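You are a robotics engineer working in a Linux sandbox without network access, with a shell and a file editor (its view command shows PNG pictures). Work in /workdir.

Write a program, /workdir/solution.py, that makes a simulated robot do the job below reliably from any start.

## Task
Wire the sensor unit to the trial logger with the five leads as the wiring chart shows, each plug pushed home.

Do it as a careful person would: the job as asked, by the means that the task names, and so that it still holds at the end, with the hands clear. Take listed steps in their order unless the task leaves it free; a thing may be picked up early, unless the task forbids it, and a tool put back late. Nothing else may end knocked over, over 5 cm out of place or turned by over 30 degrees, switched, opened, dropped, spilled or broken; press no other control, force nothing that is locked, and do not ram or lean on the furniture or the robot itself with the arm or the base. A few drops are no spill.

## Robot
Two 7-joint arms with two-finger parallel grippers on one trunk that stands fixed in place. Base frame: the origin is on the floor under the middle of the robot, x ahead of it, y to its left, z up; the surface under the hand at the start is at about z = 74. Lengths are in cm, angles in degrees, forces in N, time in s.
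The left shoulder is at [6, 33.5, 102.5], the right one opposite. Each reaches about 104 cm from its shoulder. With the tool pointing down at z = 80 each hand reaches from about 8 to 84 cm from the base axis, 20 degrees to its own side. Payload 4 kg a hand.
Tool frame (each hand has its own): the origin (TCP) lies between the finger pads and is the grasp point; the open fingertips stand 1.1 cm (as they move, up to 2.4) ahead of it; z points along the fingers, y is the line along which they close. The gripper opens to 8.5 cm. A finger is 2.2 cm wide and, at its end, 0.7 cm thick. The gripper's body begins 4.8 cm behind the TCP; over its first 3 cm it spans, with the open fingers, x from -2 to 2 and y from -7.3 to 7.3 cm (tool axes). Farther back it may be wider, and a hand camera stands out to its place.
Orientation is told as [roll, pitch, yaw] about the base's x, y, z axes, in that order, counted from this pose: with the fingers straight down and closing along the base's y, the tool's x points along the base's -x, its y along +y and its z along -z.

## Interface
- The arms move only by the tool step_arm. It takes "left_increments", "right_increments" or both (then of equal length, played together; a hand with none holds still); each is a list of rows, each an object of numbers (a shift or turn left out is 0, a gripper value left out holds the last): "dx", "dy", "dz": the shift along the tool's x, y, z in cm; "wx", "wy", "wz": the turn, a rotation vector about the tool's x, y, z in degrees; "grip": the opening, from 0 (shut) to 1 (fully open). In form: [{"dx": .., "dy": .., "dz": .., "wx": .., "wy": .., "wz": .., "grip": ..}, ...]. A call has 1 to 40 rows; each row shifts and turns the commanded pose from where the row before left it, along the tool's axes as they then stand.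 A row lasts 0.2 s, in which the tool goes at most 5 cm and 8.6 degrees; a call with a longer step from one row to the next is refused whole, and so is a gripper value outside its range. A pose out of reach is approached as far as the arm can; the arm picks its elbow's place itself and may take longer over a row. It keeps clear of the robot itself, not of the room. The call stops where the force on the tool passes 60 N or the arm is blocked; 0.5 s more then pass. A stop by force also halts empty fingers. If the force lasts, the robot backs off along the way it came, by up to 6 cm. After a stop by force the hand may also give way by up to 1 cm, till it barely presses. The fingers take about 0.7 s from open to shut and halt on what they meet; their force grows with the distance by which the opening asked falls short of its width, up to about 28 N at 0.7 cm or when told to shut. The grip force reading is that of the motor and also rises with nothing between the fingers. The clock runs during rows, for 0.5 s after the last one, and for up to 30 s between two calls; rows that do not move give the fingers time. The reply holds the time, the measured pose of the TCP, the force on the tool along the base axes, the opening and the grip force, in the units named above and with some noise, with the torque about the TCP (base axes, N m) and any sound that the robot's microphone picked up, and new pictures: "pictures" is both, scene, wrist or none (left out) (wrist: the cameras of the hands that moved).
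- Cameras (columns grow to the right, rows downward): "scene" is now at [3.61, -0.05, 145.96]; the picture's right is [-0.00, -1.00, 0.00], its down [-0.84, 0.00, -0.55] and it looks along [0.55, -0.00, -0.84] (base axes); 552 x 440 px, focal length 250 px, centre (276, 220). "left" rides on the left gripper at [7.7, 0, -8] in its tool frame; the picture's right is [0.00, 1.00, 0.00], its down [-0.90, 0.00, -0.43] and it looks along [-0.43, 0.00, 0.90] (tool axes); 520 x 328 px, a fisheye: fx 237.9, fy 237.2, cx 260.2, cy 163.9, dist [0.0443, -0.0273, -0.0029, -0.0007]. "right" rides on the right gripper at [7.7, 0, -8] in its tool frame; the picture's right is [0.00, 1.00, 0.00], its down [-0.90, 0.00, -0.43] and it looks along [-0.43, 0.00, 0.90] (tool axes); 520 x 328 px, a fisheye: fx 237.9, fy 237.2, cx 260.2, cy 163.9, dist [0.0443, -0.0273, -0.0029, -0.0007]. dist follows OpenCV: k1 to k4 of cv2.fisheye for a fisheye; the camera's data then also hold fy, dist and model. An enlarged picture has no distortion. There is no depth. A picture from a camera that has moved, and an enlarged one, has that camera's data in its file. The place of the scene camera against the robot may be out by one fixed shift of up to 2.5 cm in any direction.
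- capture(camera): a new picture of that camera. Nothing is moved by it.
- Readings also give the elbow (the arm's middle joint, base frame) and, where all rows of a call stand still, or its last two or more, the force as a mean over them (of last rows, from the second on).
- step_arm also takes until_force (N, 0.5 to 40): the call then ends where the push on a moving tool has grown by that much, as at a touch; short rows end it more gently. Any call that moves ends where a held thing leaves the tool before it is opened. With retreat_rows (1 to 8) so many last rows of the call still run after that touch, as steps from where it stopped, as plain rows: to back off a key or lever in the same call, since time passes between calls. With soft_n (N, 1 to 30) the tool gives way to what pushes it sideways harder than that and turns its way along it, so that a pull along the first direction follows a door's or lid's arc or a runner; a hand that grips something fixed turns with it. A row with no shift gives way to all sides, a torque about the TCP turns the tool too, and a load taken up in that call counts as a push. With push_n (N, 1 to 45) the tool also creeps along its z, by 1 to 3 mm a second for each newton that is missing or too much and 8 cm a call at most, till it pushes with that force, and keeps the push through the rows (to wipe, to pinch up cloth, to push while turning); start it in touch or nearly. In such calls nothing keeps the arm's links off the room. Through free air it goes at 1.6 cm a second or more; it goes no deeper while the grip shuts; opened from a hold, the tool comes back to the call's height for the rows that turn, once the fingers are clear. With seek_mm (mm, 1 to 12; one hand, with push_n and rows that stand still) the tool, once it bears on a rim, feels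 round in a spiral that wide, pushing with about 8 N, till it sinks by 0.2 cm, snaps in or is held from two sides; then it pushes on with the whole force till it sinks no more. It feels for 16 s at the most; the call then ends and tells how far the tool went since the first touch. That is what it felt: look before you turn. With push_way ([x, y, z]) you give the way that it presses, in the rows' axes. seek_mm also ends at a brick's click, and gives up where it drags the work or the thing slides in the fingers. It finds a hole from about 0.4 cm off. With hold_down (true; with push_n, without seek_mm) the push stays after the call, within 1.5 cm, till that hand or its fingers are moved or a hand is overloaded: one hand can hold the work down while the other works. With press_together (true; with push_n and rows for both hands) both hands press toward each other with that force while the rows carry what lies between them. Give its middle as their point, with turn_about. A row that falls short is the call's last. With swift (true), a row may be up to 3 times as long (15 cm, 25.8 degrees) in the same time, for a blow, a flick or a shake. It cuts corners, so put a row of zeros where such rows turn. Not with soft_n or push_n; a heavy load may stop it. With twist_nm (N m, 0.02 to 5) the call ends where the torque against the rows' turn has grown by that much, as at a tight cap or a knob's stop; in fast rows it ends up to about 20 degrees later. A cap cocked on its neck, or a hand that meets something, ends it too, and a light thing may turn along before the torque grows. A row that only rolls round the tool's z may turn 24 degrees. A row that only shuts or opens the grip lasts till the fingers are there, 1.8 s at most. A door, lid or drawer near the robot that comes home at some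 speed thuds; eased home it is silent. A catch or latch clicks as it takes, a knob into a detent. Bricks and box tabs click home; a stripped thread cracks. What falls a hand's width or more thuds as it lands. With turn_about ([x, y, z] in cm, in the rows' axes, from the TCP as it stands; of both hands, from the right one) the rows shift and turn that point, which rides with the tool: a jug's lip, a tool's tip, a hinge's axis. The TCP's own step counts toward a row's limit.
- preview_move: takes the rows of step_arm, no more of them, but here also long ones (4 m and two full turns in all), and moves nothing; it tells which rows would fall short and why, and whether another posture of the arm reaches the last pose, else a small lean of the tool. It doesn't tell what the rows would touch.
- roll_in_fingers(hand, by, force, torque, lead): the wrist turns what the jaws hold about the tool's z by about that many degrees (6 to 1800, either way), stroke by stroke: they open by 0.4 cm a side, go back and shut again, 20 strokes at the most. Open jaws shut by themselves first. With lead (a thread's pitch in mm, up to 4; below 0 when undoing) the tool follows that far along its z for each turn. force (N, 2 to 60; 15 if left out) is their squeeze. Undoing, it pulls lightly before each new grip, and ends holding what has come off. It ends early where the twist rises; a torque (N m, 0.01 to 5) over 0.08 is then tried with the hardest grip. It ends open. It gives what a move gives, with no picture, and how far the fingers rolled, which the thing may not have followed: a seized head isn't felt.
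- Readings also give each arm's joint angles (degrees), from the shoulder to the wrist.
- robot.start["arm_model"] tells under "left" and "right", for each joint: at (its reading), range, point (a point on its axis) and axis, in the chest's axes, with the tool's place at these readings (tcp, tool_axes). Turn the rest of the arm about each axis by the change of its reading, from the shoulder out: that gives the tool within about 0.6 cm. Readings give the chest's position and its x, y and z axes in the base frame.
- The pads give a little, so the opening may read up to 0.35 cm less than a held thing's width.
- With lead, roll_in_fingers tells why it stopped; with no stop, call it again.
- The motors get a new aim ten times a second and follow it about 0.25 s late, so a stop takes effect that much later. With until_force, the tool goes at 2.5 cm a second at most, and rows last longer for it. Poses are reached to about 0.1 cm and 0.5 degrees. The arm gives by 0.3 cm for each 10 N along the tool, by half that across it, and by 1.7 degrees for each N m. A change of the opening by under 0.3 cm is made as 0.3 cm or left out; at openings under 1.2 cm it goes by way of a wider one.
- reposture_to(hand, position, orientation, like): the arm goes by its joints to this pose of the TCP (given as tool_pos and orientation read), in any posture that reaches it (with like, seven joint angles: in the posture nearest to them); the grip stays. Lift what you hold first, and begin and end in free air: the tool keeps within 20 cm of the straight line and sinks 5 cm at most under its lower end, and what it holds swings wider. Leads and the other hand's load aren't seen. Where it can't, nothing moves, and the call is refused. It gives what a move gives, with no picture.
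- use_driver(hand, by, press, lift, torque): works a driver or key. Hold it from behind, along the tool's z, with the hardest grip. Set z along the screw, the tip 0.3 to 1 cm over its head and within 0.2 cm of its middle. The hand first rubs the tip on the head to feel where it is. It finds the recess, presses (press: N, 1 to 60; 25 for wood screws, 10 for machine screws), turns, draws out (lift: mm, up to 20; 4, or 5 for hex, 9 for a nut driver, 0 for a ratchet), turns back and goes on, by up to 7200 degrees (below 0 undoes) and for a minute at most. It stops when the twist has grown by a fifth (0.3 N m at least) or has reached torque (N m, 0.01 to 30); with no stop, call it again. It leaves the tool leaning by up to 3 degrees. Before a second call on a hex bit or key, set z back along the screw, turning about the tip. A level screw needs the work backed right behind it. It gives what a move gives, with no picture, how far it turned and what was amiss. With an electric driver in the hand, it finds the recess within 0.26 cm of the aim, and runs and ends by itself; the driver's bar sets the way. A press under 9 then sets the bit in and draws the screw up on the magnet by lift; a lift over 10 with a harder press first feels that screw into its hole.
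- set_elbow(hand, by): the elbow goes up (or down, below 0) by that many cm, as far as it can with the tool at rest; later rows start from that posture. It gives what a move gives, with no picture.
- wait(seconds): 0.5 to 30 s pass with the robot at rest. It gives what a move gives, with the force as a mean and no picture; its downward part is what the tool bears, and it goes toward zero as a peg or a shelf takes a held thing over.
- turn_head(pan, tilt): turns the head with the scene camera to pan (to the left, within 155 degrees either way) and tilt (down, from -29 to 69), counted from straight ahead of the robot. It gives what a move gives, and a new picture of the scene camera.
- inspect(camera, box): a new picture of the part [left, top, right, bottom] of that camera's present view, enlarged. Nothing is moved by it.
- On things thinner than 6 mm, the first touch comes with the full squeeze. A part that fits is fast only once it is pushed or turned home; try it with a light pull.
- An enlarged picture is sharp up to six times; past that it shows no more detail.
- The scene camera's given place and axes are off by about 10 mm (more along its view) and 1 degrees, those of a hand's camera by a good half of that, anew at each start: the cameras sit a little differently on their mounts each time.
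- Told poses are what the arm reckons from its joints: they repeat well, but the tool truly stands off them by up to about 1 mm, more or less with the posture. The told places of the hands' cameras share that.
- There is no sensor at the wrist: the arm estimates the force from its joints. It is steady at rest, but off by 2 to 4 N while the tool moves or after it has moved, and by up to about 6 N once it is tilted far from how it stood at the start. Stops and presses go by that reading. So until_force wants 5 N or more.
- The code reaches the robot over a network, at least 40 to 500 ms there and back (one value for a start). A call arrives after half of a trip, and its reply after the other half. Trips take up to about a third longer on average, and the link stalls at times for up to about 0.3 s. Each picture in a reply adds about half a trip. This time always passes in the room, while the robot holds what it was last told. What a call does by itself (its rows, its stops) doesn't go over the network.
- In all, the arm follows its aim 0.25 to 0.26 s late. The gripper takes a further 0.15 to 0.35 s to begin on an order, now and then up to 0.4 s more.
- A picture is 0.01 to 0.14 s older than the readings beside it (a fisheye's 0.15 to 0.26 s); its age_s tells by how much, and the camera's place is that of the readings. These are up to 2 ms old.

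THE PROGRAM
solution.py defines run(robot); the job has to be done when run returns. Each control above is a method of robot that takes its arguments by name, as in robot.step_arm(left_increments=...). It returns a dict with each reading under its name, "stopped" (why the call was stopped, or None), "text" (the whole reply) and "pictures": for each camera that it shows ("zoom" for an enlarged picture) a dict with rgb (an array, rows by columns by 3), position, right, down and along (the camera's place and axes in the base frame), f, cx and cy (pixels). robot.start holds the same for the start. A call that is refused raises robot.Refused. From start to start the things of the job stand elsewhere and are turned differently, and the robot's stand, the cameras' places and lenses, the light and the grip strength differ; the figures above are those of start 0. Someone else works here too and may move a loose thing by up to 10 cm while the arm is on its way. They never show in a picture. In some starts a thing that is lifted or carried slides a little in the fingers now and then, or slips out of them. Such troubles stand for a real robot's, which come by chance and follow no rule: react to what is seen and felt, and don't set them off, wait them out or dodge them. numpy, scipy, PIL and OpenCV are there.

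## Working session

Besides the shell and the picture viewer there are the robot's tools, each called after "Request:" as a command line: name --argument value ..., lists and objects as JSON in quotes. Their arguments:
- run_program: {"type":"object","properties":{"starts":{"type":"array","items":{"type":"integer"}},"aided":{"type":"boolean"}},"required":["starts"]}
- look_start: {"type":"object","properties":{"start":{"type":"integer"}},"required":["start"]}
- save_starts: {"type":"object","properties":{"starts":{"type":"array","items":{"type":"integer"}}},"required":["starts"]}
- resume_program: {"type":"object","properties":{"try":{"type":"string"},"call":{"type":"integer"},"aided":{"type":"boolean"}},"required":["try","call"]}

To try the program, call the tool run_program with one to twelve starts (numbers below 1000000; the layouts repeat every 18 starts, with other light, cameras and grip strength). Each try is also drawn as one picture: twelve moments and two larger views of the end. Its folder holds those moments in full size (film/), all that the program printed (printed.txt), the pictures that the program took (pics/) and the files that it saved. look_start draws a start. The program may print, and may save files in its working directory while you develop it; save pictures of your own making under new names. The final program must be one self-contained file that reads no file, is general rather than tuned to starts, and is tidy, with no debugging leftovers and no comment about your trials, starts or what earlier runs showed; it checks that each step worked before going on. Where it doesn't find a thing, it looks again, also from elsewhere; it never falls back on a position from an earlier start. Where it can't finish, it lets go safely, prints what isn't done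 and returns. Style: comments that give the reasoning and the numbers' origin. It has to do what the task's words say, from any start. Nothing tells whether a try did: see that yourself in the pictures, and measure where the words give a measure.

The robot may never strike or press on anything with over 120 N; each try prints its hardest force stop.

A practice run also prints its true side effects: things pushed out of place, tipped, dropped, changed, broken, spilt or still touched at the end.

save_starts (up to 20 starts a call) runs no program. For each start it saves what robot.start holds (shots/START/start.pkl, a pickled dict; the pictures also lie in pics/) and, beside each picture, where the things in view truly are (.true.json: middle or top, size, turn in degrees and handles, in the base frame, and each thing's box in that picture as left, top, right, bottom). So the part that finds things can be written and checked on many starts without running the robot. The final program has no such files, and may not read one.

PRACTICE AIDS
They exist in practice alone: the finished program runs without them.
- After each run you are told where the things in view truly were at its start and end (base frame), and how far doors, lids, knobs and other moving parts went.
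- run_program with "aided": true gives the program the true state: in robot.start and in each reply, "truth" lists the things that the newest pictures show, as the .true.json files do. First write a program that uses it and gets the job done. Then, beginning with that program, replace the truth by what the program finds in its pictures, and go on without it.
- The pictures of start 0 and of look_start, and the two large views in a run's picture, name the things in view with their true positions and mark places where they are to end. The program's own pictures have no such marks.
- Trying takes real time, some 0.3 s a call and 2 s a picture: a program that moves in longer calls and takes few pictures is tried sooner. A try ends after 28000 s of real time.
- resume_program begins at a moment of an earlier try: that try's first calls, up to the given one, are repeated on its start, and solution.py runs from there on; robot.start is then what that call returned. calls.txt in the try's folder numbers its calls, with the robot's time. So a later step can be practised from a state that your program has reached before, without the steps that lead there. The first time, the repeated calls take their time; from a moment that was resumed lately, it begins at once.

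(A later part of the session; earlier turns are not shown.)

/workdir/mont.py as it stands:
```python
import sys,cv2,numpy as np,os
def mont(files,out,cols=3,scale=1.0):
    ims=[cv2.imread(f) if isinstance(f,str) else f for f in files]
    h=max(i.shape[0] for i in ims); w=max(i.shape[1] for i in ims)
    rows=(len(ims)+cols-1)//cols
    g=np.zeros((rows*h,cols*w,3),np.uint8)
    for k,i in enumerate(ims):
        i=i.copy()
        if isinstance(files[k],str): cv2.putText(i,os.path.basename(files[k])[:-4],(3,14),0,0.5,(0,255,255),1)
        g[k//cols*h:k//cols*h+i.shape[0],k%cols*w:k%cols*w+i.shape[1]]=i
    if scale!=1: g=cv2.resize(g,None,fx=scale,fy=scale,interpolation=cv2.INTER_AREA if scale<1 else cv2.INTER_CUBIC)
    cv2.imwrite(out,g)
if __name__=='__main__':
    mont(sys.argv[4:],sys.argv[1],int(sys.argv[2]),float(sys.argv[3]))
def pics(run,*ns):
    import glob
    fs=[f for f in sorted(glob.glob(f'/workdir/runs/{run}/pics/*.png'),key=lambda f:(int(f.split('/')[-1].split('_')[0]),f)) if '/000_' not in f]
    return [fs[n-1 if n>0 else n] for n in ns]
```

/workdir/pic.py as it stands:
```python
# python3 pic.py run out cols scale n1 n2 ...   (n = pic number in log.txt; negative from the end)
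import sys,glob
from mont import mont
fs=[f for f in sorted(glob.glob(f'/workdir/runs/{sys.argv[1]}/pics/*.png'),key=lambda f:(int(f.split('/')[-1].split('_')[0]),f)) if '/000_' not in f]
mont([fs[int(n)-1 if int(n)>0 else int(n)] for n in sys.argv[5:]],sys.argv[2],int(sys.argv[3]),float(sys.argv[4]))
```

```bash
cd /workdir && cat src/p1_base.py src/p7_bench.py; cat hooks.py
```

```text
"""Wires the sensor unit to the trial logger with five leads, as the wiring chart shows.

1. The head finds the two boxes by their rows of sockets. Each hand then looks at one box from
   several sides, which fixes both the sockets and the cameras' true places: a socket takes a
   pin from only 0.2 cm off, while the cameras' places are told to about 1 cm.
2. The chart is read by matching its words with the labels on the boxes.
3. Plug by plug: a hand takes it off the table, turns it upright, measures how it sits in the
   fingers, feels it into its socket, pushes it home and checks that by sound and by its height.
   A plug that lies awkwardly is first laid anew, and a cord under a box is first freed.
4. After every step, whether it worked or not, the arms clear the view and the head looks anew.
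   What is done next follows from that picture. At the end all plugs are measured once more.

Lengths are in cm, angles in degrees and forces in N. Costs have no unit and only rank choices.
"""
import copy
import itertools
from collections import Counter, namedtuple
from contextlib import suppress

import cv2
import numpy as np
from scipy.optimize import least_squares, linear_sum_assignment
from scipy.sparse import csr_matrix
from scipy.sparse.csgraph import dijkstra
from scipy.spatial.transform import Rotation

# ---------------------------------------------------------------------------
# The parts' sizes in cm, measured in enlarged hand-camera pictures.
# ---------------------------------------------------------------------------
TABLE_GUESS = 74.0                       # from the robot's data sheet; refined from the sockets
BOX_HALF_LENGTH, BOX_HALF_WIDTH, BOX_HEIGHT = 11.0, 5.0, 4.8
PITCH, RING_RADIUS, HOLE_RADIUS = 4.0, 1.02, 0.4
BARREL_RADIUS, BARREL_LENGTH = 0.7, 3.2
PIN_RADIUS, PIN_LENGTH, TIP_RADIUS = 0.3, 3.0, 0.15
SLEEVE_RADIUS, SLEEVE_LENGTH = 0.4, 1.0   # the black cone between barrel and cord
CORD_RADIUS, CORD_LENGTH = 0.18, 43.0
COLOURS = ("red", "blue", "yellow", "green", "white")

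UP = np.array([0.0, 0.0, 1.0])
SIDE = {"left": 1, "right": -1}


class Trouble(Exception):
    """A step did not work; the caller looks again and tries anew."""


# ---------------------------------------------------------------------------
# Geometry
# ---------------------------------------------------------------------------
def unit(v):
    v = np.asarray(v, float)
    return v / np.maximum(np.linalg.norm(v, axis=-1, keepdims=True), 1e-9)


def wrap(degrees):
    return (degrees + 180.0) % 360.0 - 180.0


def heading(azimuth, elevation=0.0):
    """Unit vector(s) at that angle from the base's x axis and above the horizontal."""
    a, e = np.broadcast_arrays(np.radians(azimuth), np.radians(elevation))
    return np.stack([np.cos(a) * np.cos(e), np.sin(a) * np.cos(e), np.sin(e)], -1)


def azimuth_of(v):
    return float(np.degrees(np.arctan2(v[1], v[0])))


def elevation_of(v):
    return float(np.degrees(np.arctan2(v[2], np.hypot(v[0], v[1]))))


def distance_to_segment(points, a, b):
    t = np.clip((points - a) @ (b - a) / max((b - a) @ (b - a), 1e-9), 0, 1)
    return np.linalg.norm(points - a - t[..., None] * (b - a), axis=-1)


# ---------------------------------------------------------------------------
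# Pictures
# ---------------------------------------------------------------------------
class Picture:
    """A picture with its camera model. `mount` (3 shifts in cm, 3 turns in degrees, in the
    camera's own axes) corrects the told place of the camera."""

    def __init__(self, data, mount):
        self.rgb = np.asarray(data["rgb"], np.float32)
        self.focal = np.array([data["f"], data.get("fy", data["f"])])
        self.centre = np.array([data["cx"], data["cy"]]) - 0.5   # told from the pixels' corner
        self.fisheye = data.get("dist")
        self.told = np.asarray(data["position"], float), unit([data["right"], data["down"], data["along"]])
        self.position, self.axes = self.corrected(mount)

    def corrected(self, mount):
        position, axes = self.told
        return position + mount[:3] @ axes, Rotation.from_rotvec(mount[3:], degrees=True).as_matrix() @ axes

    def remounted(self, mount):
        other = copy.copy(self)
        other.position, other.axes = self.corrected(mount)
        return other

    def project(self, points):
        c = (np.asarray(points) - self.position) @ self.axes.T
        if self.fisheye is None:
            return self.centre + self.focal * c[..., :2] / np.maximum(c[..., 2:], 1e-3)
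        r = np.maximum(np.linalg.norm(c[..., :2], axis=-1, keepdims=True), 1e-9)
        t = np.minimum(np.arctan2(r, c[..., 2:]), 1.4)
        bent = t * (1 + sum(k * t ** (2 * i + 2) for i, k in enumerate(self.fisheye)))
        return self.centre + self.focal * c[..., :2] * bent / r

    def rays(self, pixels):
        """Directions through the pixels of an enlarged picture."""
        return unit((pixels - self.centre) / self.focal @ self.axes[:2] + self.axes[2])

    def inside(self, pixels, margin=1.0):
        size = np.array(self.rgb.shape[1::-1])
        return np.all((pixels >= margin) & (pixels <= size - 1 - margin), -1)

    def sample(self, pixels, image=None):
        """Colours at an array of pixels of shape (rows, columns, 2)."""
        return cv2.remap(self.rgb if image is None else image, pixels.astype(np.float32), None,
                         cv2.INTER_LINEAR, borderMode=cv2.BORDER_REPLICATE)


class Plan:
    """A level grid at some height, on which pictures are redrawn true to scale. Its columns
    run along `yaw` and its rows a quarter turn to the right of that, as seen from above."""

    def __init__(self, middle, yaw, half_size, step):
        self.step, self.yaw = step, yaw
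        self.directions = np.array([heading(yaw), heading(yaw - 90)])
        self.half = np.round(np.array(half_size) / step).astype(int)
        self.middle = np.array(middle, float)
        columns, rows = (np.arange(-n, n + 1) for n in self.half)
        self.points = self.place(np.stack(np.meshgrid(columns, rows), -1) + self.half)

    def place(self, cells):
        return self.middle + (np.asarray(cells) - self.half) * self.step @ self.directions

    def cell(self, points):
        return (np.asarray(points) - self.middle) @ self.directions.T / self.step + self.half

    def draw(self, pictures):
        """The colours on the grid, and where any of the pictures shows it."""
        rgb = np.zeros(self.points.shape, np.float32)
        seen = np.zeros(self.points.shape[:2], bool)
        for picture in pictures:
            pixels = picture.project(self.points)
            new = picture.inside(pixels) & ~seen
            rgb[new] = picture.sample(pixels)[new]
            seen |= new
        return rgb, seen


def blur(image, sigma):
    return cv2.GaussianBlur(image, (0, 0), sigma)


def peak_offset(before, at, after):
    """Where the top of a parabola through three samples lies, from the middle one."""
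    return np.clip(0.5 * (before - after) / np.minimum(before - 2 * at + after, -1e-9), -0.5, 0.5)


def evolve(merit, spread, members=240, generations=45):
    """The best parameters within about `spread` of zero, by differential evolution."""
    random = np.random.default_rng(0)
    flock = random.normal(size=(members, len(spread))) * spread * np.linspace(0, 1.3, members)[:, None] ** 0.5
    scores = merit(flock)
    for _ in range(generations):
        a, b, c = flock[random.integers(members, size=(3, members))]
        leaders = flock[np.argsort(-scores)[random.integers(members // 4, size=members)]]
        trials = np.where(random.random(flock.shape) < 0.6, (a + leaders) / 2 + 0.6 * (b - c), flock)
        new = merit(trials)
        flock[new > scores] = trials[new > scores]
        scores = np.maximum(scores, new)
    return flock[scores.argmax()]


def edge_strength(picture, pixels, normals, reach, paler):
    """How sharply the colour changes along each normal, up to `reach` pixels either way."""
    line = pixels[:, None] + np.arange(-reach - 1, reach + 2)[:, None] * normals[:, None]
    beside = (normals[:, ::-1] * [1, -1])[:, None]
    profile = sum(picture.sample(line + k * beside) for k in (-1.5, -0.5, 0.5, 1.5)) / 4   # quiets the grain
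    change = (profile[:, :-2] - profile[:, 2:]) / np.sqrt(profile[:, 1:-1].mean(2, keepdims=True) + 20)
    strength = np.maximum(change[..., 1:].mean(2) * 1.7, 0) if paler else np.linalg.norm(change, axis=2)
    return cv2.GaussianBlur(strength.astype(np.float32), (5, 1), 0.9) * picture.inside(line[:, 1:-1])


def fit_outline(pictures, outline, spread, paler=False):
    """Fits a model's outline to the edges in the pictures.

    outline(parameters, eye) gives points on the outline and its direction at each; `paler`
    says that its left side is the paler one. The parameters lie within about `spread` of zero.
    Returns them and, for each picture, which of the outline's points lie on an edge.
    """
    spread = np.asarray(spread, float)
    x = np.zeros(len(spread))                      # in units of the spread
    for width in (1.0, 0.4, 0.12):
        views, slopes = [], []
        for picture in pictures:
            points, directions = outline(x * spread, picture.position)
            pixels = picture.project(points)
            normals = unit(picture.project(points + 0.01 * directions) - pixels)[:, ::-1] * [-1, 1]
            views.append((picture, pixels, normals))
            # How far each point moves across its edge as each parameter changes.
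            moved = [picture.project(outline((x + d) * spread, picture.position)[0]) for d in 1e-3 * np.eye(len(x))]
            slopes.append(np.stack([((m - pixels) * normals).sum(1) / 1e-3 for m in moved], 1))
        slope = np.vstack(slopes)
        reach = int(np.clip(2.5 * width * np.linalg.norm(slope, axis=1).max(), 6, 90))
        strength = np.vstack([edge_strength(*view, reach, paler) for view in views])
        rows = np.arange(len(strength))
        # Strong edges count little more than weak ones, or print behind would outweigh the outline.
        edges = np.zeros_like(strength)
        inner = strength[:, 1:-1]
        edges[:, 1:-1] = np.tanh(inner / 2) * ((inner >= strength[:, :-2]) & (inner > strength[:, 2:]) & (inner > 0.4))
        tolerance = max(1.2, reach / 22)
        offsets = np.arange(2 * reach + 1)
        nearness = np.exp(-0.5 * ((offsets[:, None] - offsets) / tolerance) ** 2)
        merit = (edges[:, :, None] * nearness).max(1)

        def score(steps):
            at = np.clip(np.round(steps @ slope.T).astype(int) + reach, 0, 2 * reach)
            return merit[rows, at].sum(1) - 0.5 * ((x + steps) ** 2).sum(1)

        step = evolve(score, np.full(len(x), width))
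        # Polish: least squares on the nearest edges, with those that do not fit weighted down.
        for tolerance in (2.5, 2.0, 1.5, 1.5):
            expected = slope @ step + reach
            nearest = (np.exp(-0.5 * ((offsets - expected[:, None]) / tolerance) ** 2) * edges).argmax(1)
            nearest = np.clip(nearest, 1, 2 * reach - 1)
            error = nearest + peak_offset(*(strength[rows, nearest + k] for k in (-1, 0, 1))) - expected
            weight = edges[rows, nearest] * np.maximum(0, 1 - (error / (2 * tolerance)) ** 2) ** 2
            normal = slope.T @ (slope * weight[:, None]) + np.eye(len(x))
            step = step + np.linalg.solve(normal, slope.T @ (weight * error) - x - step)
        x = x + step
    return x * spread, (weight > 0.1).reshape(len(pictures), -1)


# ---------------------------------------------------------------------------
# Grips
# ---------------------------------------------------------------------------
# For plugging in, a lying plug is taken with the hand leaning along it. Turned upright, it then
# hangs clear of the gripper's body, is pushed largely along the fingers and is in full view of
# the hand's camera. Other leans than the first serve where the wrist or the elbow is at its end.
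LEANS = {50.0: 0, 60.0: 8, 40.0: 15}               # degrees: cost
GRIP_DEPTH = 0.55         # of the fingers' lower corner under the plug's axis: 0.15 cm over the table
GRIP_MARGIN = 1.0         # of the fingers from the barrel's front, as it slips about 0.5 cm when pushed
PIVOT = -0.8              # from the barrel's middle to where the pads touch it in that hold
RELEASE_OPENING = 2.2     # clears both the barrel and the plugs in the next sockets
CLOSE_UP = [160, 104, 360, 304]                    # the part of a hand picture round the held plug
# Turn (to the arm's own side), lean and distance of the views from which a box is measured.
VIEWS = ((90, 35, 25), (40, 30, 19), (110, 50, 19), (150, -5, 22),
         (185, -25, 18), (70, 15, 26), (120, 10, 19), (20, 10, 24))
HANDY = 160               # plans that cost more strain the joints, so the plug is rather laid anew
LEAD_LENGTH = CORD_LENGTH + 2 * SLEEVE_LENGTH + BARREL_LENGTH      # between the barrels' middles
SLACK_REACH = 33.0        # from a socket, over the table: what is left of a cord that arches down from it


def leaning_hold(colour, lean):
    """The plug in the tool frame, as it is meant to be held for plugging in."""
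    axis = heading(0, lean)
    ahead = GRIP_MARGIN + 2 * FINGER_HALF_WIDTH * axis[0] - BARREL_LENGTH / 2
    corner = np.array([-FINGER_HALF_WIDTH, 0, FINGER_END])
    return Plug(colour, corner + GRIP_DEPTH * np.cross([0, 1, 0], axis) + ahead * axis, axis)


def shifting_holds(colour):
    """For shifting a plug it is held from straight above, with the fingertips over any cords. The
    holds come in groups: by the barrel's sides, by the sides of one half of it, and, where a wall
    or another plug leaves no room for these, by its ends above pin and sleeve."""
    return [[Plug(colour, [x, 0, FINGER_END - 0.3], [sense, 0, 0]) for sense in (1, -1) for x in shifts]
            for shifts in ((0,), (1.3, -1.3))] + [[Plug(colour, [-0.6, 0, FINGER_END + 0.1], [0, sense, 0])
                                                   for sense in (1, -1)]]


def width_of(held):
    return BARREL_LENGTH if abs(held.axis[1]) > 0.7 else 2 * BARREL_RADIUS


def opening_for(held):
    """Before the grip: a little room on both sides, and least where the fingers stand by a wall."""
    return width_of(held) + (0.8 if abs(held.axis[0]) == 1 else 1.4)


def pose_holding(held, plug):
    """The pose in which the held plug lies level where `plug` does."""
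    return pose_with(held.middle, plug.middle, azimuth_of(plug.axis) + azimuth_of(held.axis), elevation_of(held.axis))


def upright_pose(held, tip, turn):
    """The pose in which the held plug points straight down with its tip at that place."""
    return pose_with(held.at(TIP), tip, turn, np.degrees(np.arctan2(held.axis[2], held.axis[0])) - 90)


def corner_pose(place, turn, lean):
    """The pose that brings the fingertips' corner on the camera's side to that place."""
    return pose_with([FINGER_HALF_WIDTH, 0, FINGER_END], place, turn, lean)
< truncated lines 298-419 >
...und, leeway in measures], 0)
        cost = (travel_cost(start, middles) + travel_cost(middles, goal) + 3 * (np.arange(len(paths)) > 0)
                + 0.15 * np.linalg.norm(np.diff(tcp, axis=1), axis=2).sum(1))
        best = np.where(good, cost, np.inf).argmin()
        return (cost[best], [middles[best], goal] if best else [goal]) if good.any() else (np.inf, None)

    def route_to(self, arm, way):
        """The cost and the route to the best posture from which rows can go on along a way."""
        postures, cost = arm.linkage.postures(way)
        best = np.inf, None
        for k in np.argsort(cost + travel_cost(arm.posture, postures))[:4]:
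            travel, route = self.route(arm, arm.posture, postures[k])
            if cost[k] + travel < best[0]:
                best = cost[k] + travel, route
        return best

    def rest(self, arm):
        """Up out of the cords' way and to the resting pose, if need be by way of a few rows."""
        for _ in range(5):
            if arm.pose[2] < self.height + 12:
                arm.move(np.r_[arm.pose[:2], self.height + 14, arm.pose[3:]])
            _, route = self.route(arm, arm.posture, REST_JOINTS)
            if route:
                with suppress(Trouble):
                    return arm.swing(route, arm.rest_pose)
            toward = arm.rest_pose - arm.pose
            toward[3] = wrap(toward[3])
            arm.move(arm.pose + np.clip(toward, [-15, -15, -2, -20, -20], [15, 15, 12, 20, 20]))

    # --- Getting to know the bench -------------------------------------------------------------
    def refine_box(self, which, pictures, mount):
        """Sets a box's pose by the rings of its sockets."""
        sightings = [(picture, 0, index, pixel) for picture in pictures
                     for index, pixel in sight_rings(picture, self.boxes[which])]
        if sightings:
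            _, (self.boxes[which],), _ = solve_sightings(
                sightings, [self.boxes[which]], mount, np.zeros(6), [0.3, 0.3, 0.07, 1])

    def find_boxes(self):
        """The head's camera may be some 5 cm off along its view, and 3 cm already spoil the spacing
        of the sockets. So they are sought from several distances, and the best one is kept."""
        top = self.height + BOX_HEIGHT
        whole = self.head.enlarge(corners_of((40, 90), (-50, 50), (top,)))
        plan, mounts = Plan([65, 0, top], -90, (55, 30), 0.2), np.outer(np.arange(-6, 7, 2), [0, 0, 1.0, 0, 0, 0])
        rows, self.head.mount = max(((find_rows(whole.remounted(mount), plan), mount) for mount in mounts),
                                    key=lambda found: sum(score for score, _, _ in found[0]))
        close = self.head.enlarge([box.corners(4) for _, box, _ in rows])
        rows = find_rows(close, Plan((rows[0][1].middle + rows[1][1].middle) / 2, -90, (36, 20), 0.15))
        if min(score for score, _, _ in rows) < 0.25 or rows[0][2] == rows[1][2]:
            raise Trouble("the two boxes were not found")
        self.boxes = [box for _, box, _ in sorted(rows, key=lambda row: not row[2])]
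        for which in (0, 1):
            self.refine_box(which, [close], self.head.mount)
            self.boxes[which].learn_print([close])

    def calibrate_hand(self, arm, which):
        """Looks at a box's rings from several sides. That gives both the box's pose and the true
        place of the hand's camera, which is told to only about 1 cm."""
        sightings = []
        guess = box = self.boxes[which]
        for turn, lean, distance in VIEWS:
            if len(sightings) >= 19:               # four views are enough
                break
            pose = viewing_pose(box.middle, arm.side * turn, lean, distance)
            _, route = self.route_to(arm, [pose, pose])
            if not route or not self.fits(pose, 4.0, 1.5):
                continue
            arm.swing(route, pose)
            picture = arm.picture()
            # Until the camera's place is known, the box may seem nearer or farther than it is.
            seen, match = max((track_box([picture], box.moved(box.middle + rise * UP, box.yaw), 7, 4.5)
                               for rise in np.arange(-2, 2.1, 0.5)), key=lambda result: result[1])
            new = [(picture, 0, index, pixel) for index, pixel in sight_rings(picture, seen)]
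            if match > 0.4 and len(new) >= 3:
                sightings += new
                # At this distance 1 px is 0.1 cm. Views that disagree by that much show the arm's own
                # error, which changes with its posture and must not be put down to the camera's mount.
                for leeway in (0.0, 0.25):
                    arm.mount, (box,), miss = solve_sightings(
                        sightings, [guess], np.zeros(6), [0.6, 0.6, 0.9, 0.6, 0.6, 0.6], [3, 3, 0.2, 3], leeway)
                    if miss > 3:
                        raise Trouble("a box moved while it was measured")
                    if miss < 0.4:
                        break
        if len(sightings) < 13:
            raise Trouble(f"the {arm.hand} hand saw too little of the sockets")
        self.boxes[which] = box

    def calibrate_head(self):
        """Sets the head camera's place by the measured rings; returns the labels' shapes."""
        pictures = [self.head.enlarge(box.corners(2)) for box in self.boxes]
        sightings = [(picture, which, index, pixel) for which, picture in enumerate(pictures)
                     for index, pixel in sight_rings(picture, track_box([picture], self.boxes[which], 7, 4.5)[0])]
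        if len(sightings) < 7:
            raise Trouble("the head saw too little of the sockets")
        mount, boxes, miss = solve_sightings(
            sightings, self.boxes, np.zeros(6), [1.5, 1.5, 2, 1, 1, 1], [0.08, 0.08, 0.08, 0.2])
        if miss > 1 or max(np.linalg.norm(new.middle - old.middle) for new, old in zip(boxes, self.boxes)) > 0.8:
            raise Trouble("a box moved while it was measured")
        self.head.mount = mount
        for picture, seen, box in zip(pictures, boxes, self.boxes):
            seen.learn_print([picture.remounted(mount)])
            box.print = seen.print
        return [read_labels([picture.remounted(mount)], seen) for picture, seen in zip(pictures, boxes)]

    def study_chart(self, labels):
        wide = self.head.enlarge(self.middle + corners_of((5, 30), (-40, 40), (0, 30)))
        swatches = np.array(list(find_swatches(wide, self.table.colour, self.boxes).values()))
        # The words reach 0.8 swatch widths to the sides, and the white row may lie above or below.
        low, high = swatches.min((0, 1)), swatches.max((0, 1))
        margin = (high - low) * [0.9, 0.4]
        close = self.head.enlarge(wide.position + wide.rays(np.array([low - margin, high + margin])) * 100)
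        self.chart = read_chart(close, find_swatches(close, self.table.colour, self.boxes), labels)

    def survey(self, pan, tilt):
        self.head, self.boxes = Head(self.robot, pan, tilt), []
        self.find_boxes()
        for which, arm in enumerate(self.arms):
            arm.grip(FULL_OPENING)
            self.calibrate_hand(arm, which)
            self.rest(arm)
        # A box may stand on a cord, so one height alone does not tell the table's.
        self.height = float(np.median([box.middle[2] - BOX_HEIGHT for box in self.boxes] + [TABLE_GUESS]))
        labels = self.calibrate_head()
        self.look()
        self.study_chart(labels)

    def table_from(self, pictures, plan):
        return Table(pictures, plan, self.boxes, [self.socket(*end) for end in self.plugged])

    def table_plan(self):
        """From 14 cm behind the sockets to past the table's edge, some 40 cm before them."""
        return Plan([self.middle[0] - 15, self.middle[1], self.height + BARREL_RADIUS], -90, (56, 29), 0.125)

    def look(self):
        """With both arms at rest: the boxes and the table anew, as anything may have been moved."""
        plan = self.table_plan()
        pictures = [self.head.enlarge(plan.middle + corners_of((-27, 29), (y - 18, y + 18), [0])) for y in (0, 34, -34)]
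        for which, box in enumerate(self.boxes):
            seen, match = follow_box(pictures, box)
            if match > 0.35 and (level_distance(seen.middle, box.middle) > 0.6 or abs(seen.yaw - box.yaw) > 3):
                self.boxes[which] = seen
                self.pinned = {colour: True for colour in self.pinned if self.pinned[colour]}
        self.table = self.table_from(pictures, plan)

    def look_closer(self):
        """The hands look down from beside the boxes, which shows what these hide from the head."""
        for arm, box in zip(self.arms, self.boxes):
            poses = [viewing_pose(box.point(-14 * arm.side, -6), arm.side * turn, lean, 42)
                     for turn, lean in ((90, 20), (130, 10), (50, 25))]
            _, route, pose = min(((*self.route_to(arm, [pose, pose]), pose) for pose in poses), key=first)
            if route:
                arm.grip(FULL_OPENING)
                arm.swing(route, pose)
                table = self.table_from([arm.picture()], self.table_plan())
                self.glimpsed += [plug for colour in COLOURS for plug in table.plugs(colour)]
                self.rest(arm)

    def loose_plugs(self, colour):
        plugs = self.table.plugs(colour)
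        for plug in self.glimpsed:
            if plug.colour == colour and all(level_distance(plug.middle, other.middle) > 4 for other in plugs):
                plugs.append(plug)
        return plugs

    def sight_box(self, arm, which):
        """Sets a box's pose from the hand before it, and returns the picture."""
        picture = arm.picture()
        seen, match = follow_box([picture], self.boxes[which])
        if match < 0.35:                           # a top full of plugs still matches by 0.5
            raise Trouble("the box is not where it was")
        self.boxes[which] = seen
        self.refine_box(which, [picture], arm.mount)
        return picture


# ======================= development hooks =======================
import time as _time, traceback as _tb, json as _json
_LOG = open("log.txt", "w")
def log(*a):
    print(*a, file=_LOG, flush=True)
def _f(v):
    if isinstance(v, Plug): return f"<{v.colour} {np.round(v.middle,2).tolist()} az{azimuth_of(v.axis):.1f} el{elevation_of(v.axis):.1f}>"
    if isinstance(v, Box): return f"<box {np.round(v.middle,2).tolist()} {v.yaw:.1f}>"
    if isinstance(v, Lead): return f"L({v.lateness:.0f} {v.colour} {_f(v.plugs)} {v.under})"
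    if callable(v) and hasattr(v, "__name__"): return v.__name__
    if isinstance(v, list) and v and all(isinstance(x, np.ndarray) and x.size == 7 for x in v): return _f(v[-1]) + "v" * (len(v) - 1)
    if isinstance(v, Arm): return v.hand
    if isinstance(v, (Picture, Plan)): return "."
    if isinstance(v, np.ndarray): return str(np.round(v, 2).tolist() if v.size != 7 else np.round(v).astype(int).tolist()).replace(' ', '') if v.size < 8 else "arr"
    if isinstance(v, (list, tuple)): return "[" + " ".join(_f(x) for x in v[:12]) + "]"
    if isinstance(v, dict) and any(isinstance(k, tuple) for k in v): return "{}"
    if isinstance(v, dict): return "{" + " ".join(f"{k}:{_f(x)}" for k, x in v.items()) + "}"
    if isinstance(v, (float, np.floating)): return f"{v:.2f}"
    return str(v)
_LIMIT = 720
class _Spy:
    def __init__(s, robot):
        s._r = robot; s.start = robot.start; s.Refused = robot.Refused; s.n = 0; s.p = 0; s.colour = "?"
    def __getattr__(s, name):
        def call(**k):
            try: r = getattr(s._r, name)(**k)
            except s.Refused as e:
                log("   REFUSED", name, e); raise
            s.n += 1
            if s.n > _LIMIT: raise RuntimeError('call limit')
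            s.p = s.p + len(r.get("pictures") or {})
            hand = k.get("hand") or next((h for h in SIDE if h + "_increments" in k), None)
            extra = [l for l in r["text"].split("\n") if l and not l.startswith(("left_", "right_", "chest", "head", "clock", "left j", "right j"))]
            if r.get("stopped"): extra.insert(0, "[S:" + str(r["stopped"])[-60:] + "]")
            if name == "preview_move": log(f"   #{s.n} preview {hand}", r["text"][:130].replace("\n", " "))
            elif hand:
                if k.get(hand + "_increments") != [{}] or len(k) > 1:
                    o = r[hand + "_orientation"]
                    log(f"   #{s.n} {name[:4]} t{r['clock']} {hand[0]} {r[hand+'_tool_pos']} o{o[1]},{o[2]} F{r[hand+'_contact_force']} w{r[hand+'_width']}/{r[hand+'_finger_force']} q{np.round(r[hand+'_joint angles']).astype(int).tolist()}".replace(", ", ","), " | ".join(extra)[:260])
            else: log(f"   #{s.n} {name} {k.get('camera','')} pic{s.p}")
            for t in r.get("truth") or []:
                if "plug" in t["name"] and t["name"].startswith(getattr(s, "colour", "?")) and t["foot_top_z"][1] > 76 and hand and name != "preview_move" and k.get(hand + "_increments") != [{}]:
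                    log("        true", t["centre"], "tilt", t.get("tilt"))
            return r
        return call
def _wrap(owner, name, before=False):
    f = owner[name] if isinstance(owner, dict) else getattr(owner, name)
    static = not isinstance(owner, dict) and any(isinstance(vars(c).get(name), staticmethod) for c in owner.__mro__)
    def g(*a, **k):
        if before: log(">>", name, _f([x for x in a if not isinstance(x, (Job, Table)) and not hasattr(x, "__next__")]))
        try: r = f(*a, **k)
        except Trouble as e:
            log("!!", name, e); raise
        if r is not None or not before: log("  =", name, _f(r))
        return r
    g.__name__ = name
    if isinstance(owner, dict): owner[name] = g
    else: setattr(owner, name, staticmethod(g) if static else g)
for _n in ("solve_sightings", "fit_plug", "read_chart", "measure_rise", "follow_box"): _wrap(globals(), _n)
for _n in """rest find_boxes calibrate_hand calibrate_head study_chart survey look look_closer sight_box take lay_down enter_socket push rake
 see_home leave_socket plug_in reach_socket revisit unplug shift tip_box try_laying_anew try_lifting_over try_freeing try_searching try_laying_out
 lay_out recheck""".split(): _wrap(Job, _n, True)
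for _n in "measure_hold refine_box sight_lead sight_plug clear_places".split(): _wrap(Job, _n)
_opt = Job.options
def _opt2(self, lead):
    r = _opt(self, lead)
    log("  = options", lead.colour, " ".join(f"{a.__name__[4:]}{x[0] if x else ''}:{c:.0f}" for c, a, x in r),
        "crowd", _f([self.table.crowding(p) for p in lead.plugs.values()]))
    return r
Job.options = _opt2
_take = Job.take
def _take2(self, arm, p, plug, *a):
    self.robot.colour = plug.colour
    return _take(self, arm, p, plug, *a)
Job.take = _take2
_run = run
def run(robot):
    t = _time.time()
    try: _run(_Spy(robot))
    except Exception:
        log(_tb.format_exc()); print(_tb.format_exc()[-200:])
    log("real", _time.time() - t, "cpu", _time.process_time())
```

```bash
cd /workdir && sed -n 940,1070p runs/042_start131407/log.txt | cut -c1-220
```

```text
>> push [left 1.72 -175.22]
   #524 step t1116.6 l [55.71,4.94,82.29] o-35.6,5.2 F[2.7,3.2,27.4] w1.41/27.0 q[14,51,-45,108,96,56,57] 
   #525 step t1117.4 l [55.74,4.95,82.33] o-34.6,4.8 F[4.0,0.7,9.0] w1.37/26.3 q[13,51,-46,107,94,55,59] 
   #526 step t1118.2 l [55.75,4.93,82.36] o-34.0,4.7 F[5.5,-0.1,3.6] w1.37/26.2 q[13,51,-46,106,93,56,61] 
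   #527 step t1119.9 l [55.73,4.92,82.31] o-34.1,4.8 F[0.3,-0.7,-1.2] w2.28/0.0 q[13,51,-46,106,93,56,60] 
   #528 step t1121.3 l [52.68,4.76,86.08] o-33.6,4.7 F[0.4,-1.4,-1.3] w2.28/0.1 q[14,45,-49,109,87,57,62] 
  = push False
>> see_home [left blue 1 -175.22 False]
   #530 inspect left pic127
  = fit_plug [<blue [57.06, 5.09, 80.7] az141.1 el-89.6> 0.95]
  = measure_rise 0.31
>> rake [left [57.0,5.12,78.79] -175.22 1.20 -1.50]
   #531 step t1123.4 l [55.41,4.91,85.36] o-33.4,4.4 F[0.3,-0.7,-0.6] w2.28/0.0 q[12,47,-48,106,88,56,66] 
   #532 step t1125.8 l [55.48,5.05,81.64] o-33.6,5.1 F[-0.5,0.0,2.9] w2.24/0.1 q[13,51,-45,107,94,55,60] 
   #533 step t1127.8 l [56.78,4.86,81.6] o-32.7,4.4 F[-3.6,3.8,4.7] w1.75/9.8 q[13,52,-45,104,92,54,64] [S:ose now lies on the row's line, as far along as the tool got] | stopped in row 6 (left hand): the force on the to
   #534 step t1129.3 l [56.89,4.79,85.47] o-32.7,4.4 F[0.4,-2.0,-2.6] w2.17/0.2 q[11,48,-47,103,86,55,70] 
   #535 step t1130.1 l [56.67,5.06,85.17] o-33.5,4.6 F[0.7,-1.9,-1.1] w2.17/0.1 q[12,48,-47,104,88,54,68] 
   #536 step t1131.5 l [56.68,5.04,85.18] o-33.4,4.6 F[0.7,-2.0,-0.9] w0.68/23.2 q[12,48,-47,104,88,54,68] 
>> push [left 1.61 -175.22]
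   #537 step t1132.8 l [56.66,4.96,84.75] o-36.1,5.3 F[-3.5,6.5,45.5] w0.76/25.0 q[13,48,-46,106,92,56,62] 
   #538 step t1133.7 l [56.76,5.01,84.77] o-34.2,4.7 F[-2.1,0.9,13.7] w0.76/25.6 q[12,48,-46,104,89,55,66] 
   #539 step t1134.5 l [56.78,5.02,84.78] o-33.6,4.6 F[-2.5,-1.3,5.5] w0.76/25.8 q[12,48,-46,104,88,55,67] 
   #540 step t1136.6 l [56.79,5.01,84.87] o-33.4,4.7 F[0.7,-1.4,-1.2] w2.24/0.0 q[12,48,-47,104,88,55,67] 
   #541 step t1138.0 l [54.09,4.89,88.54] o-33.5,4.6 F[-0.5,-1.0,-0.7] w2.24/0.1 q[12,43,-49,106,83,56,69] 
  = push False
   #543 inspect left pic128
  = fit_plug [<blue [57.11, 5.1, 80.65] az172.1 el-88.8> 0.98]
  = measure_rise 0.26
>> rake [left [57.0,5.12,78.79] -175.22 -0.50 2.20]
   #544 step t1140.2 l [57.08,5.02,85.4] o-33.4,4.7 F[0.4,-0.8,-0.6] w2.24/0.1 q[12,47,-46,103,87,54,69] 
   #545 step t1142.9 l [57.17,5.04,82.12] o-33.8,4.8 F[-0.6,-0.4,2.1] w2.24/0.0 q[13,51,-44,104,93,53,63] [S:ose now lies on the row's line, as far along as the tool got] | stopped in row 9 (left hand): the force on the 
   #546 step t1144.7 l [54.77,5.0,81.67] o-33.8,4.8 F[3.9,-0.4,7.2] w2.28/0.9 q[15,50,-44,108,94,54,58] 
   #547 step t1146.2 l [54.47,4.96,85.28] o-33.2,4.9 F[0.3,-0.3,-0.6] w2.24/0.1 q[13,46,-46,107,87,54,65] 
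   #548 step t1147.3 l [56.69,5.18,85.01] o-33.7,4.5 F[0.3,-2.0,-0.7] w2.24/0.1 q[12,48,-46,104,88,55,67] 
   #549 step t1148.5 l [56.67,5.09,85.02] o-33.7,4.6 F[0.1,-2.8,-1.1] w0.72/4.6 q[12,48,-46,104,88,55,67] 
>> push [left 1.56 -175.22]
   #550 step t1150.3 l [56.67,5.02,84.7] o-35.9,5.3 F[-3.2,6.0,47.4] w0.76/8.8 q[14,48,-45,106,92,55,62] 
   #551 step t1151.1 l [56.76,5.03,84.75] o-34.1,5.0 F[-1.6,-0.1,15.0] w0.76/9.2 q[13,48,-45,104,89,54,66] 
   #552 step t1151.9 l [56.75,5.01,84.93] o-33.8,4.7 F[-2.5,-1.0,7.2] w0.76/9.6 q[13,48,-45,104,88,54,67] 
   #553 step t1153.7 l [56.73,5.04,84.93] o-33.8,4.6 F[0.9,-1.7,-1.2] w2.2/0.1 q[13,47,-45,104,88,54,67] 
   #554 step t1155.1 l [54.01,4.89,88.54] o-33.4,4.7 F[0.5,-0.6,-0.3] w2.2/0.1 q[12,42,-48,106,82,56,69] 
  = push False
   #556 inspect left pic129
  = fit_plug [<blue [57.11, 5.09, 80.77] az136.6 el-89.7> 1.00]
  = measure_rise 0.37
>> rake [left [57.0,5.12,78.79] -175.22 1.20 -1.50]
   #557 step t1157.4 l [55.44,4.97,85.4] o-33.3,5.0 F[-0.5,-0.6,-1.1] w2.2/0.1 q[13,46,-45,106,87,54,66] 
   #558 step t1159.8 l [55.43,4.95,81.41] o-33.4,5.0 F[0.2,0.5,-0.1] w2.2/0.0 q[15,50,-43,107,93,53,59] 
   #559 step t1161.6 l [57.62,5.08,81.43] o-33.1,4.4 F[-8.8,0.4,1.3] w2.24/0.1 q[14,51,-42,103,92,52,64] 
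   #560 step t1163.0 l [58.01,5.19,85.34] o-33.7,4.6 F[-0.2,-1.3,-2.5] w2.2/0.0 q[12,48,-45,102,87,54,70] 
   #561 step t1163.8 l [56.73,5.15,85.28] o-33.8,4.9 F[0.7,-0.3,-0.5] w2.2/0.1 q[12,47,-45,104,88,53,67] 
   #562 step t1165.2 l [56.69,5.15,85.25] o-33.7,4.9 F[0.7,-0.9,-0.7] w0.61/0.4 q[12,47,-45,104,88,53,67] 
>> push [left 1.67 -175.22]
   #563 step t1166.9 l [56.58,5.03,84.56] o-35.8,5.4 F[-5.0,5.3,44.0] w0.68/22.1 q[14,47,-43,106,92,54,62] 
   #564 step t1167.8 l [56.62,5.02,84.69] o-34.0,4.5 F[-3.2,0.3,15.2] w0.68/22.6 q[14,47,-44,104,88,53,66] 
   #565 step t1168.6 l [56.64,5.05,84.7] o-33.7,4.5 F[-3.5,-0.1,7.7] w0.68/22.3 q[13,47,-44,104,88,53,67] 
   #566 step t1170.6 l [56.55,5.09,84.71] o-33.6,4.6 F[1.0,-1.8,-0.5] w2.2/0.1 q[13,47,-44,104,88,53,67] 
   #567 step t1172.3 l [54.06,4.94,88.51] o-33.6,4.6 F[0.4,-0.6,-1.1] w2.2/0.0 q[13,42,-47,106,82,55,69] 
  = push False
   #569 inspect left pic130
  = fit_plug [<blue [57.78, 5.22, 80.67] az157.4 el-89.0> 1.00]
  = measure_rise 0.28
>> rake [left [57.0,5.12,78.79] -175.22 -0.50 2.20]
   #570 step t1174.6 l [57.17,5.14,85.36] o-33.5,4.6 F[-0.5,-1.7,-1.7] w2.2/0.0 q[13,46,-44,103,86,52,69] 
   #571 step t1177.0 l [57.12,5.12,81.57] o-33.7,4.6 F[-0.3,0.1,2.4] w2.2/0.4 q[14,50,-42,105,92,52,62] 
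   #572 step t1178.8 l [54.53,4.89,81.38] o-33.8,5.2 F[2.5,0.3,1.9] w2.2/0.3 q[16,50,-42,108,93,53,57] 
   #573 step t1180.2 l [54.49,4.87,85.19] o-33.4,5.1 F[-1.1,-0.8,-1.8] w2.2/0.1 q[15,45,-44,107,87,53,64] 
   #574 step t1181.3 l [56.56,5.12,85.13] o-33.4,5.1 F[-0.8,-0.9,-0.2] w2.2/0.1 q[13,47,-44,104,86,53,67] 
   #575 step t1182.5 l [56.58,5.1,85.14] o-34.0,4.8 F[-0.5,-1.0,-0.8] w0.61/0.2 q[14,47,-44,104,87,54,67] 
>> push [left 1.58 -175.22]
   #576 step t1184.2 l [56.3,5.01,84.29] o-35.9,5.4 F[-8.8,7.8,42.2] w0.8/9.3 q[15,47,-42,106,92,53,61] 
   #577 step t1185.0 l [56.37,5.09,84.35] o-34.0,5.0 F[-7.2,2.6,13.9] w0.72/8.3 q[14,47,-43,105,88,52,65] 
   #578 step t1185.8 l [56.4,5.05,84.5] o-33.6,4.9 F[-7.3,2.2,7.4] w0.68/7.6 q[14,47,-43,105,88,52,66] 
   #579 step t1187.4 l [56.46,5.1,84.51] o-33.6,4.9 F[-0.6,0.0,-0.2] w2.24/0.0 q[14,47,-43,105,88,52,66] 
   #580 step t1188.9 l [53.92,4.87,88.35] o-33.6,4.9 F[0.8,-0.7,-1.6] w2.24/0.1 q[14,41,-46,106,82,54,68] 
  = push False
   #582 inspect left pic131
  = fit_plug [<blue [57.73, 5.25, 80.69] az-176.9 el-88.6> 1.00]
  = measure_rise 0.30
>> rake [left [57.0,5.12,78.79] -175.22 1.20 -1.50]
   #583 step t1191.1 l [55.4,4.89,85.34] o-33.6,4.9 F[0.2,-0.2,-0.2] w2.24/0.1 q[14,45,-43,106,86,52,66] 
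   #584 step t1193.4 l [55.46,5.0,81.41] o-33.6,4.9 F[-1.1,-1.0,0.6] w2.24/0.0 q[16,50,-41,107,93,52,59] 
   #585 step t1195.2 l [57.51,5.12,81.38] o-33.0,4.1 F[-10.8,-0.9,3.7] w2.28/0.2 q[14,50,-41,104,91,50,64] 
   #586 step t1196.6 l [57.96,5.25,85.35] o-33.6,4.4 F[-0.3,-0.3,-1.9] w2.24/0.5 q[13,46,-43,102,86,51,70] 
   #587 step t1197.4 l [56.69,5.09,85.13] o-33.7,4.9 F[0.5,-1.3,-0.3] w2.24/0.0 q[14,46,-42,104,86,52,67] 
   #588 step t1198.8 l [56.67,5.11,85.11] o-33.6,4.8 F[0.5,-0.2,-0.1] w0.61/2.8 q[14,46,-42,104,86,52,68] 
>> push [left 1.60 -175.22]
   #589 step t1200.7 l [56.48,4.97,84.38] o-36.2,5.1 F[-8.9,6.8,45.2] w0.84/10.7 q[16,47,-41,106,91,53,61] 
   #590 step t1201.5 l [56.5,5.06,84.48] o-33.9,4.9 F[-6.9,3.0,12.8] w0.68/9.0 q[14,47,-42,105,88,52,66] 
   #591 step t1202.3 l [56.57,5.07,84.57] o-33.6,5.0 F[-6.1,2.2,7.3] w0.68/8.5 q[14,46,-42,104,87,52,66] 
   #592 step t1204.0 l [56.64,5.06,84.63] o-33.5,5.0 F[0.7,-1.0,-0.5] w2.24/0.0 q[14,46,-42,104,87,52,66] 
   #593 step t1205.4 l [54.07,4.93,88.39] o-33.6,5.0 F[-0.3,0.2,-2.3] w2.24/0.1 q[14,41,-45,106,81,53,69] 
  = push False
   #595 inspect left pic132
  = fit_plug [<blue [57.77, 5.23, 80.69] az170.8 el-88.8> 0.98]
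  = measure_rise 0.30
>> leave_socket [left <blue [-0.16, -0.02, 2.44] az-1.9 el56.9> 1 [-175.22 7 20]]
   #596 step t1208.1 l [48.49,4.46,93.41] o-13.3,4.5 F[0.5,-0.9,-0.4] w2.24/0.1 q[4,40,-59,93,51,65,98] 
>> rest [left]
   #597 repo t1213.7 l [67.04,14.5,105.28] o54.0,118.9 F[-0.3,-1.0,-0.1] w2.24/0.0 q[-29,30,-52,108,-35,-5,77] 
   #598 repo t1217.7 l [61.59,55.52,105.77] o42.2,-92.7 F[0.4,-1.7,-1.2] w2.24/0.0 q[-38,27,-47,98,-103,-57,58] 
   #599 repo t1220.2 l [41.96,54.03,102.0] o28.1,-64.9 F[-0.1,-0.3,-1.9] w2.24/0.0 q[-43,27,-48,94,-136,-86,50] 
>> look []
   #600 inspect scene pic133
   #601 inspect scene pic134
   #602 inspect scene pic135
  = follow_box [<box [54.55, 22.13, 78.82] -82.6> 0.78]
  = follow_box [<box [58.1, -2.82, 78.79] -87.4> 0.65]
>> recheck []
   #603 inspect scene pic136
  = fit_plug [<yellow [54.53, 22.12, 80.55] az151.5 el-89.5> 0.85]
  = measure_rise 0.14
  = fit_plug [<white [55.53, 14.2, 80.5] az9.6 el-89.6> 0.93]
  = measure_rise 0.08
  = fit_plug [<red [53.47, 30.06, 80.5] az-0.9 el-89.4> 0.95]
  = measure_rise 0.08
  = fit_plug [<green [55.01, 18.15, 80.46] az18.5 el-89.2> 1.00]
  = measure_rise 0.05
  = fit_plug [<blue [53.99, 26.09, 80.48] az9.3 el-89.5> 1.00]
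  = measure_rise 0.06
   #604 inspect scene pic137
  = fit_plug [<yellow [58.25, -6.78, 80.48] az-6.5 el-89.5> 0.95]
  = measure_rise 0.08
  = fit_plug [<white [58.04, -2.8, 80.49] az28.7 el-89.3> 0.80]
  = measure_rise 0.10
  = fit_plug [<red [57.87, 1.19, 80.49] az32.3 el-89.6> 0.90]
  = measure_rise 0.10
  = fit_plug [<green [58.43, -10.8, 80.45] az10.2 el-89.6> 0.98]
  = measure_rise 0.06
  = fit_plug [<blue [57.71, 5.18, 80.76] az127.1 el-89.5> 0.97]
  = measure_rise 0.37
```

```bash
cd /workdir && ls runs/042_start131407/pics | grep png | sed -n 120,140p; python3 pic.py 042_start131407 v/a.png 3 0.9 126 127 128 130 137 -1
```

```text
530_zoom.png
531_zoom.png
536_left.png
549_zoom.png
550_zoom.png
551_zoom.png
557_left.png
564_zoom.png
570_left.png
573_zoom.png
582_zoom.png
595_zoom.png
608_zoom.png
622_zoom.png
635_zoom.png
648_zoom.png
653_zoom.png
654_zoom.png
655_zoom.png
656_zoom.png
657_zoom.png
```

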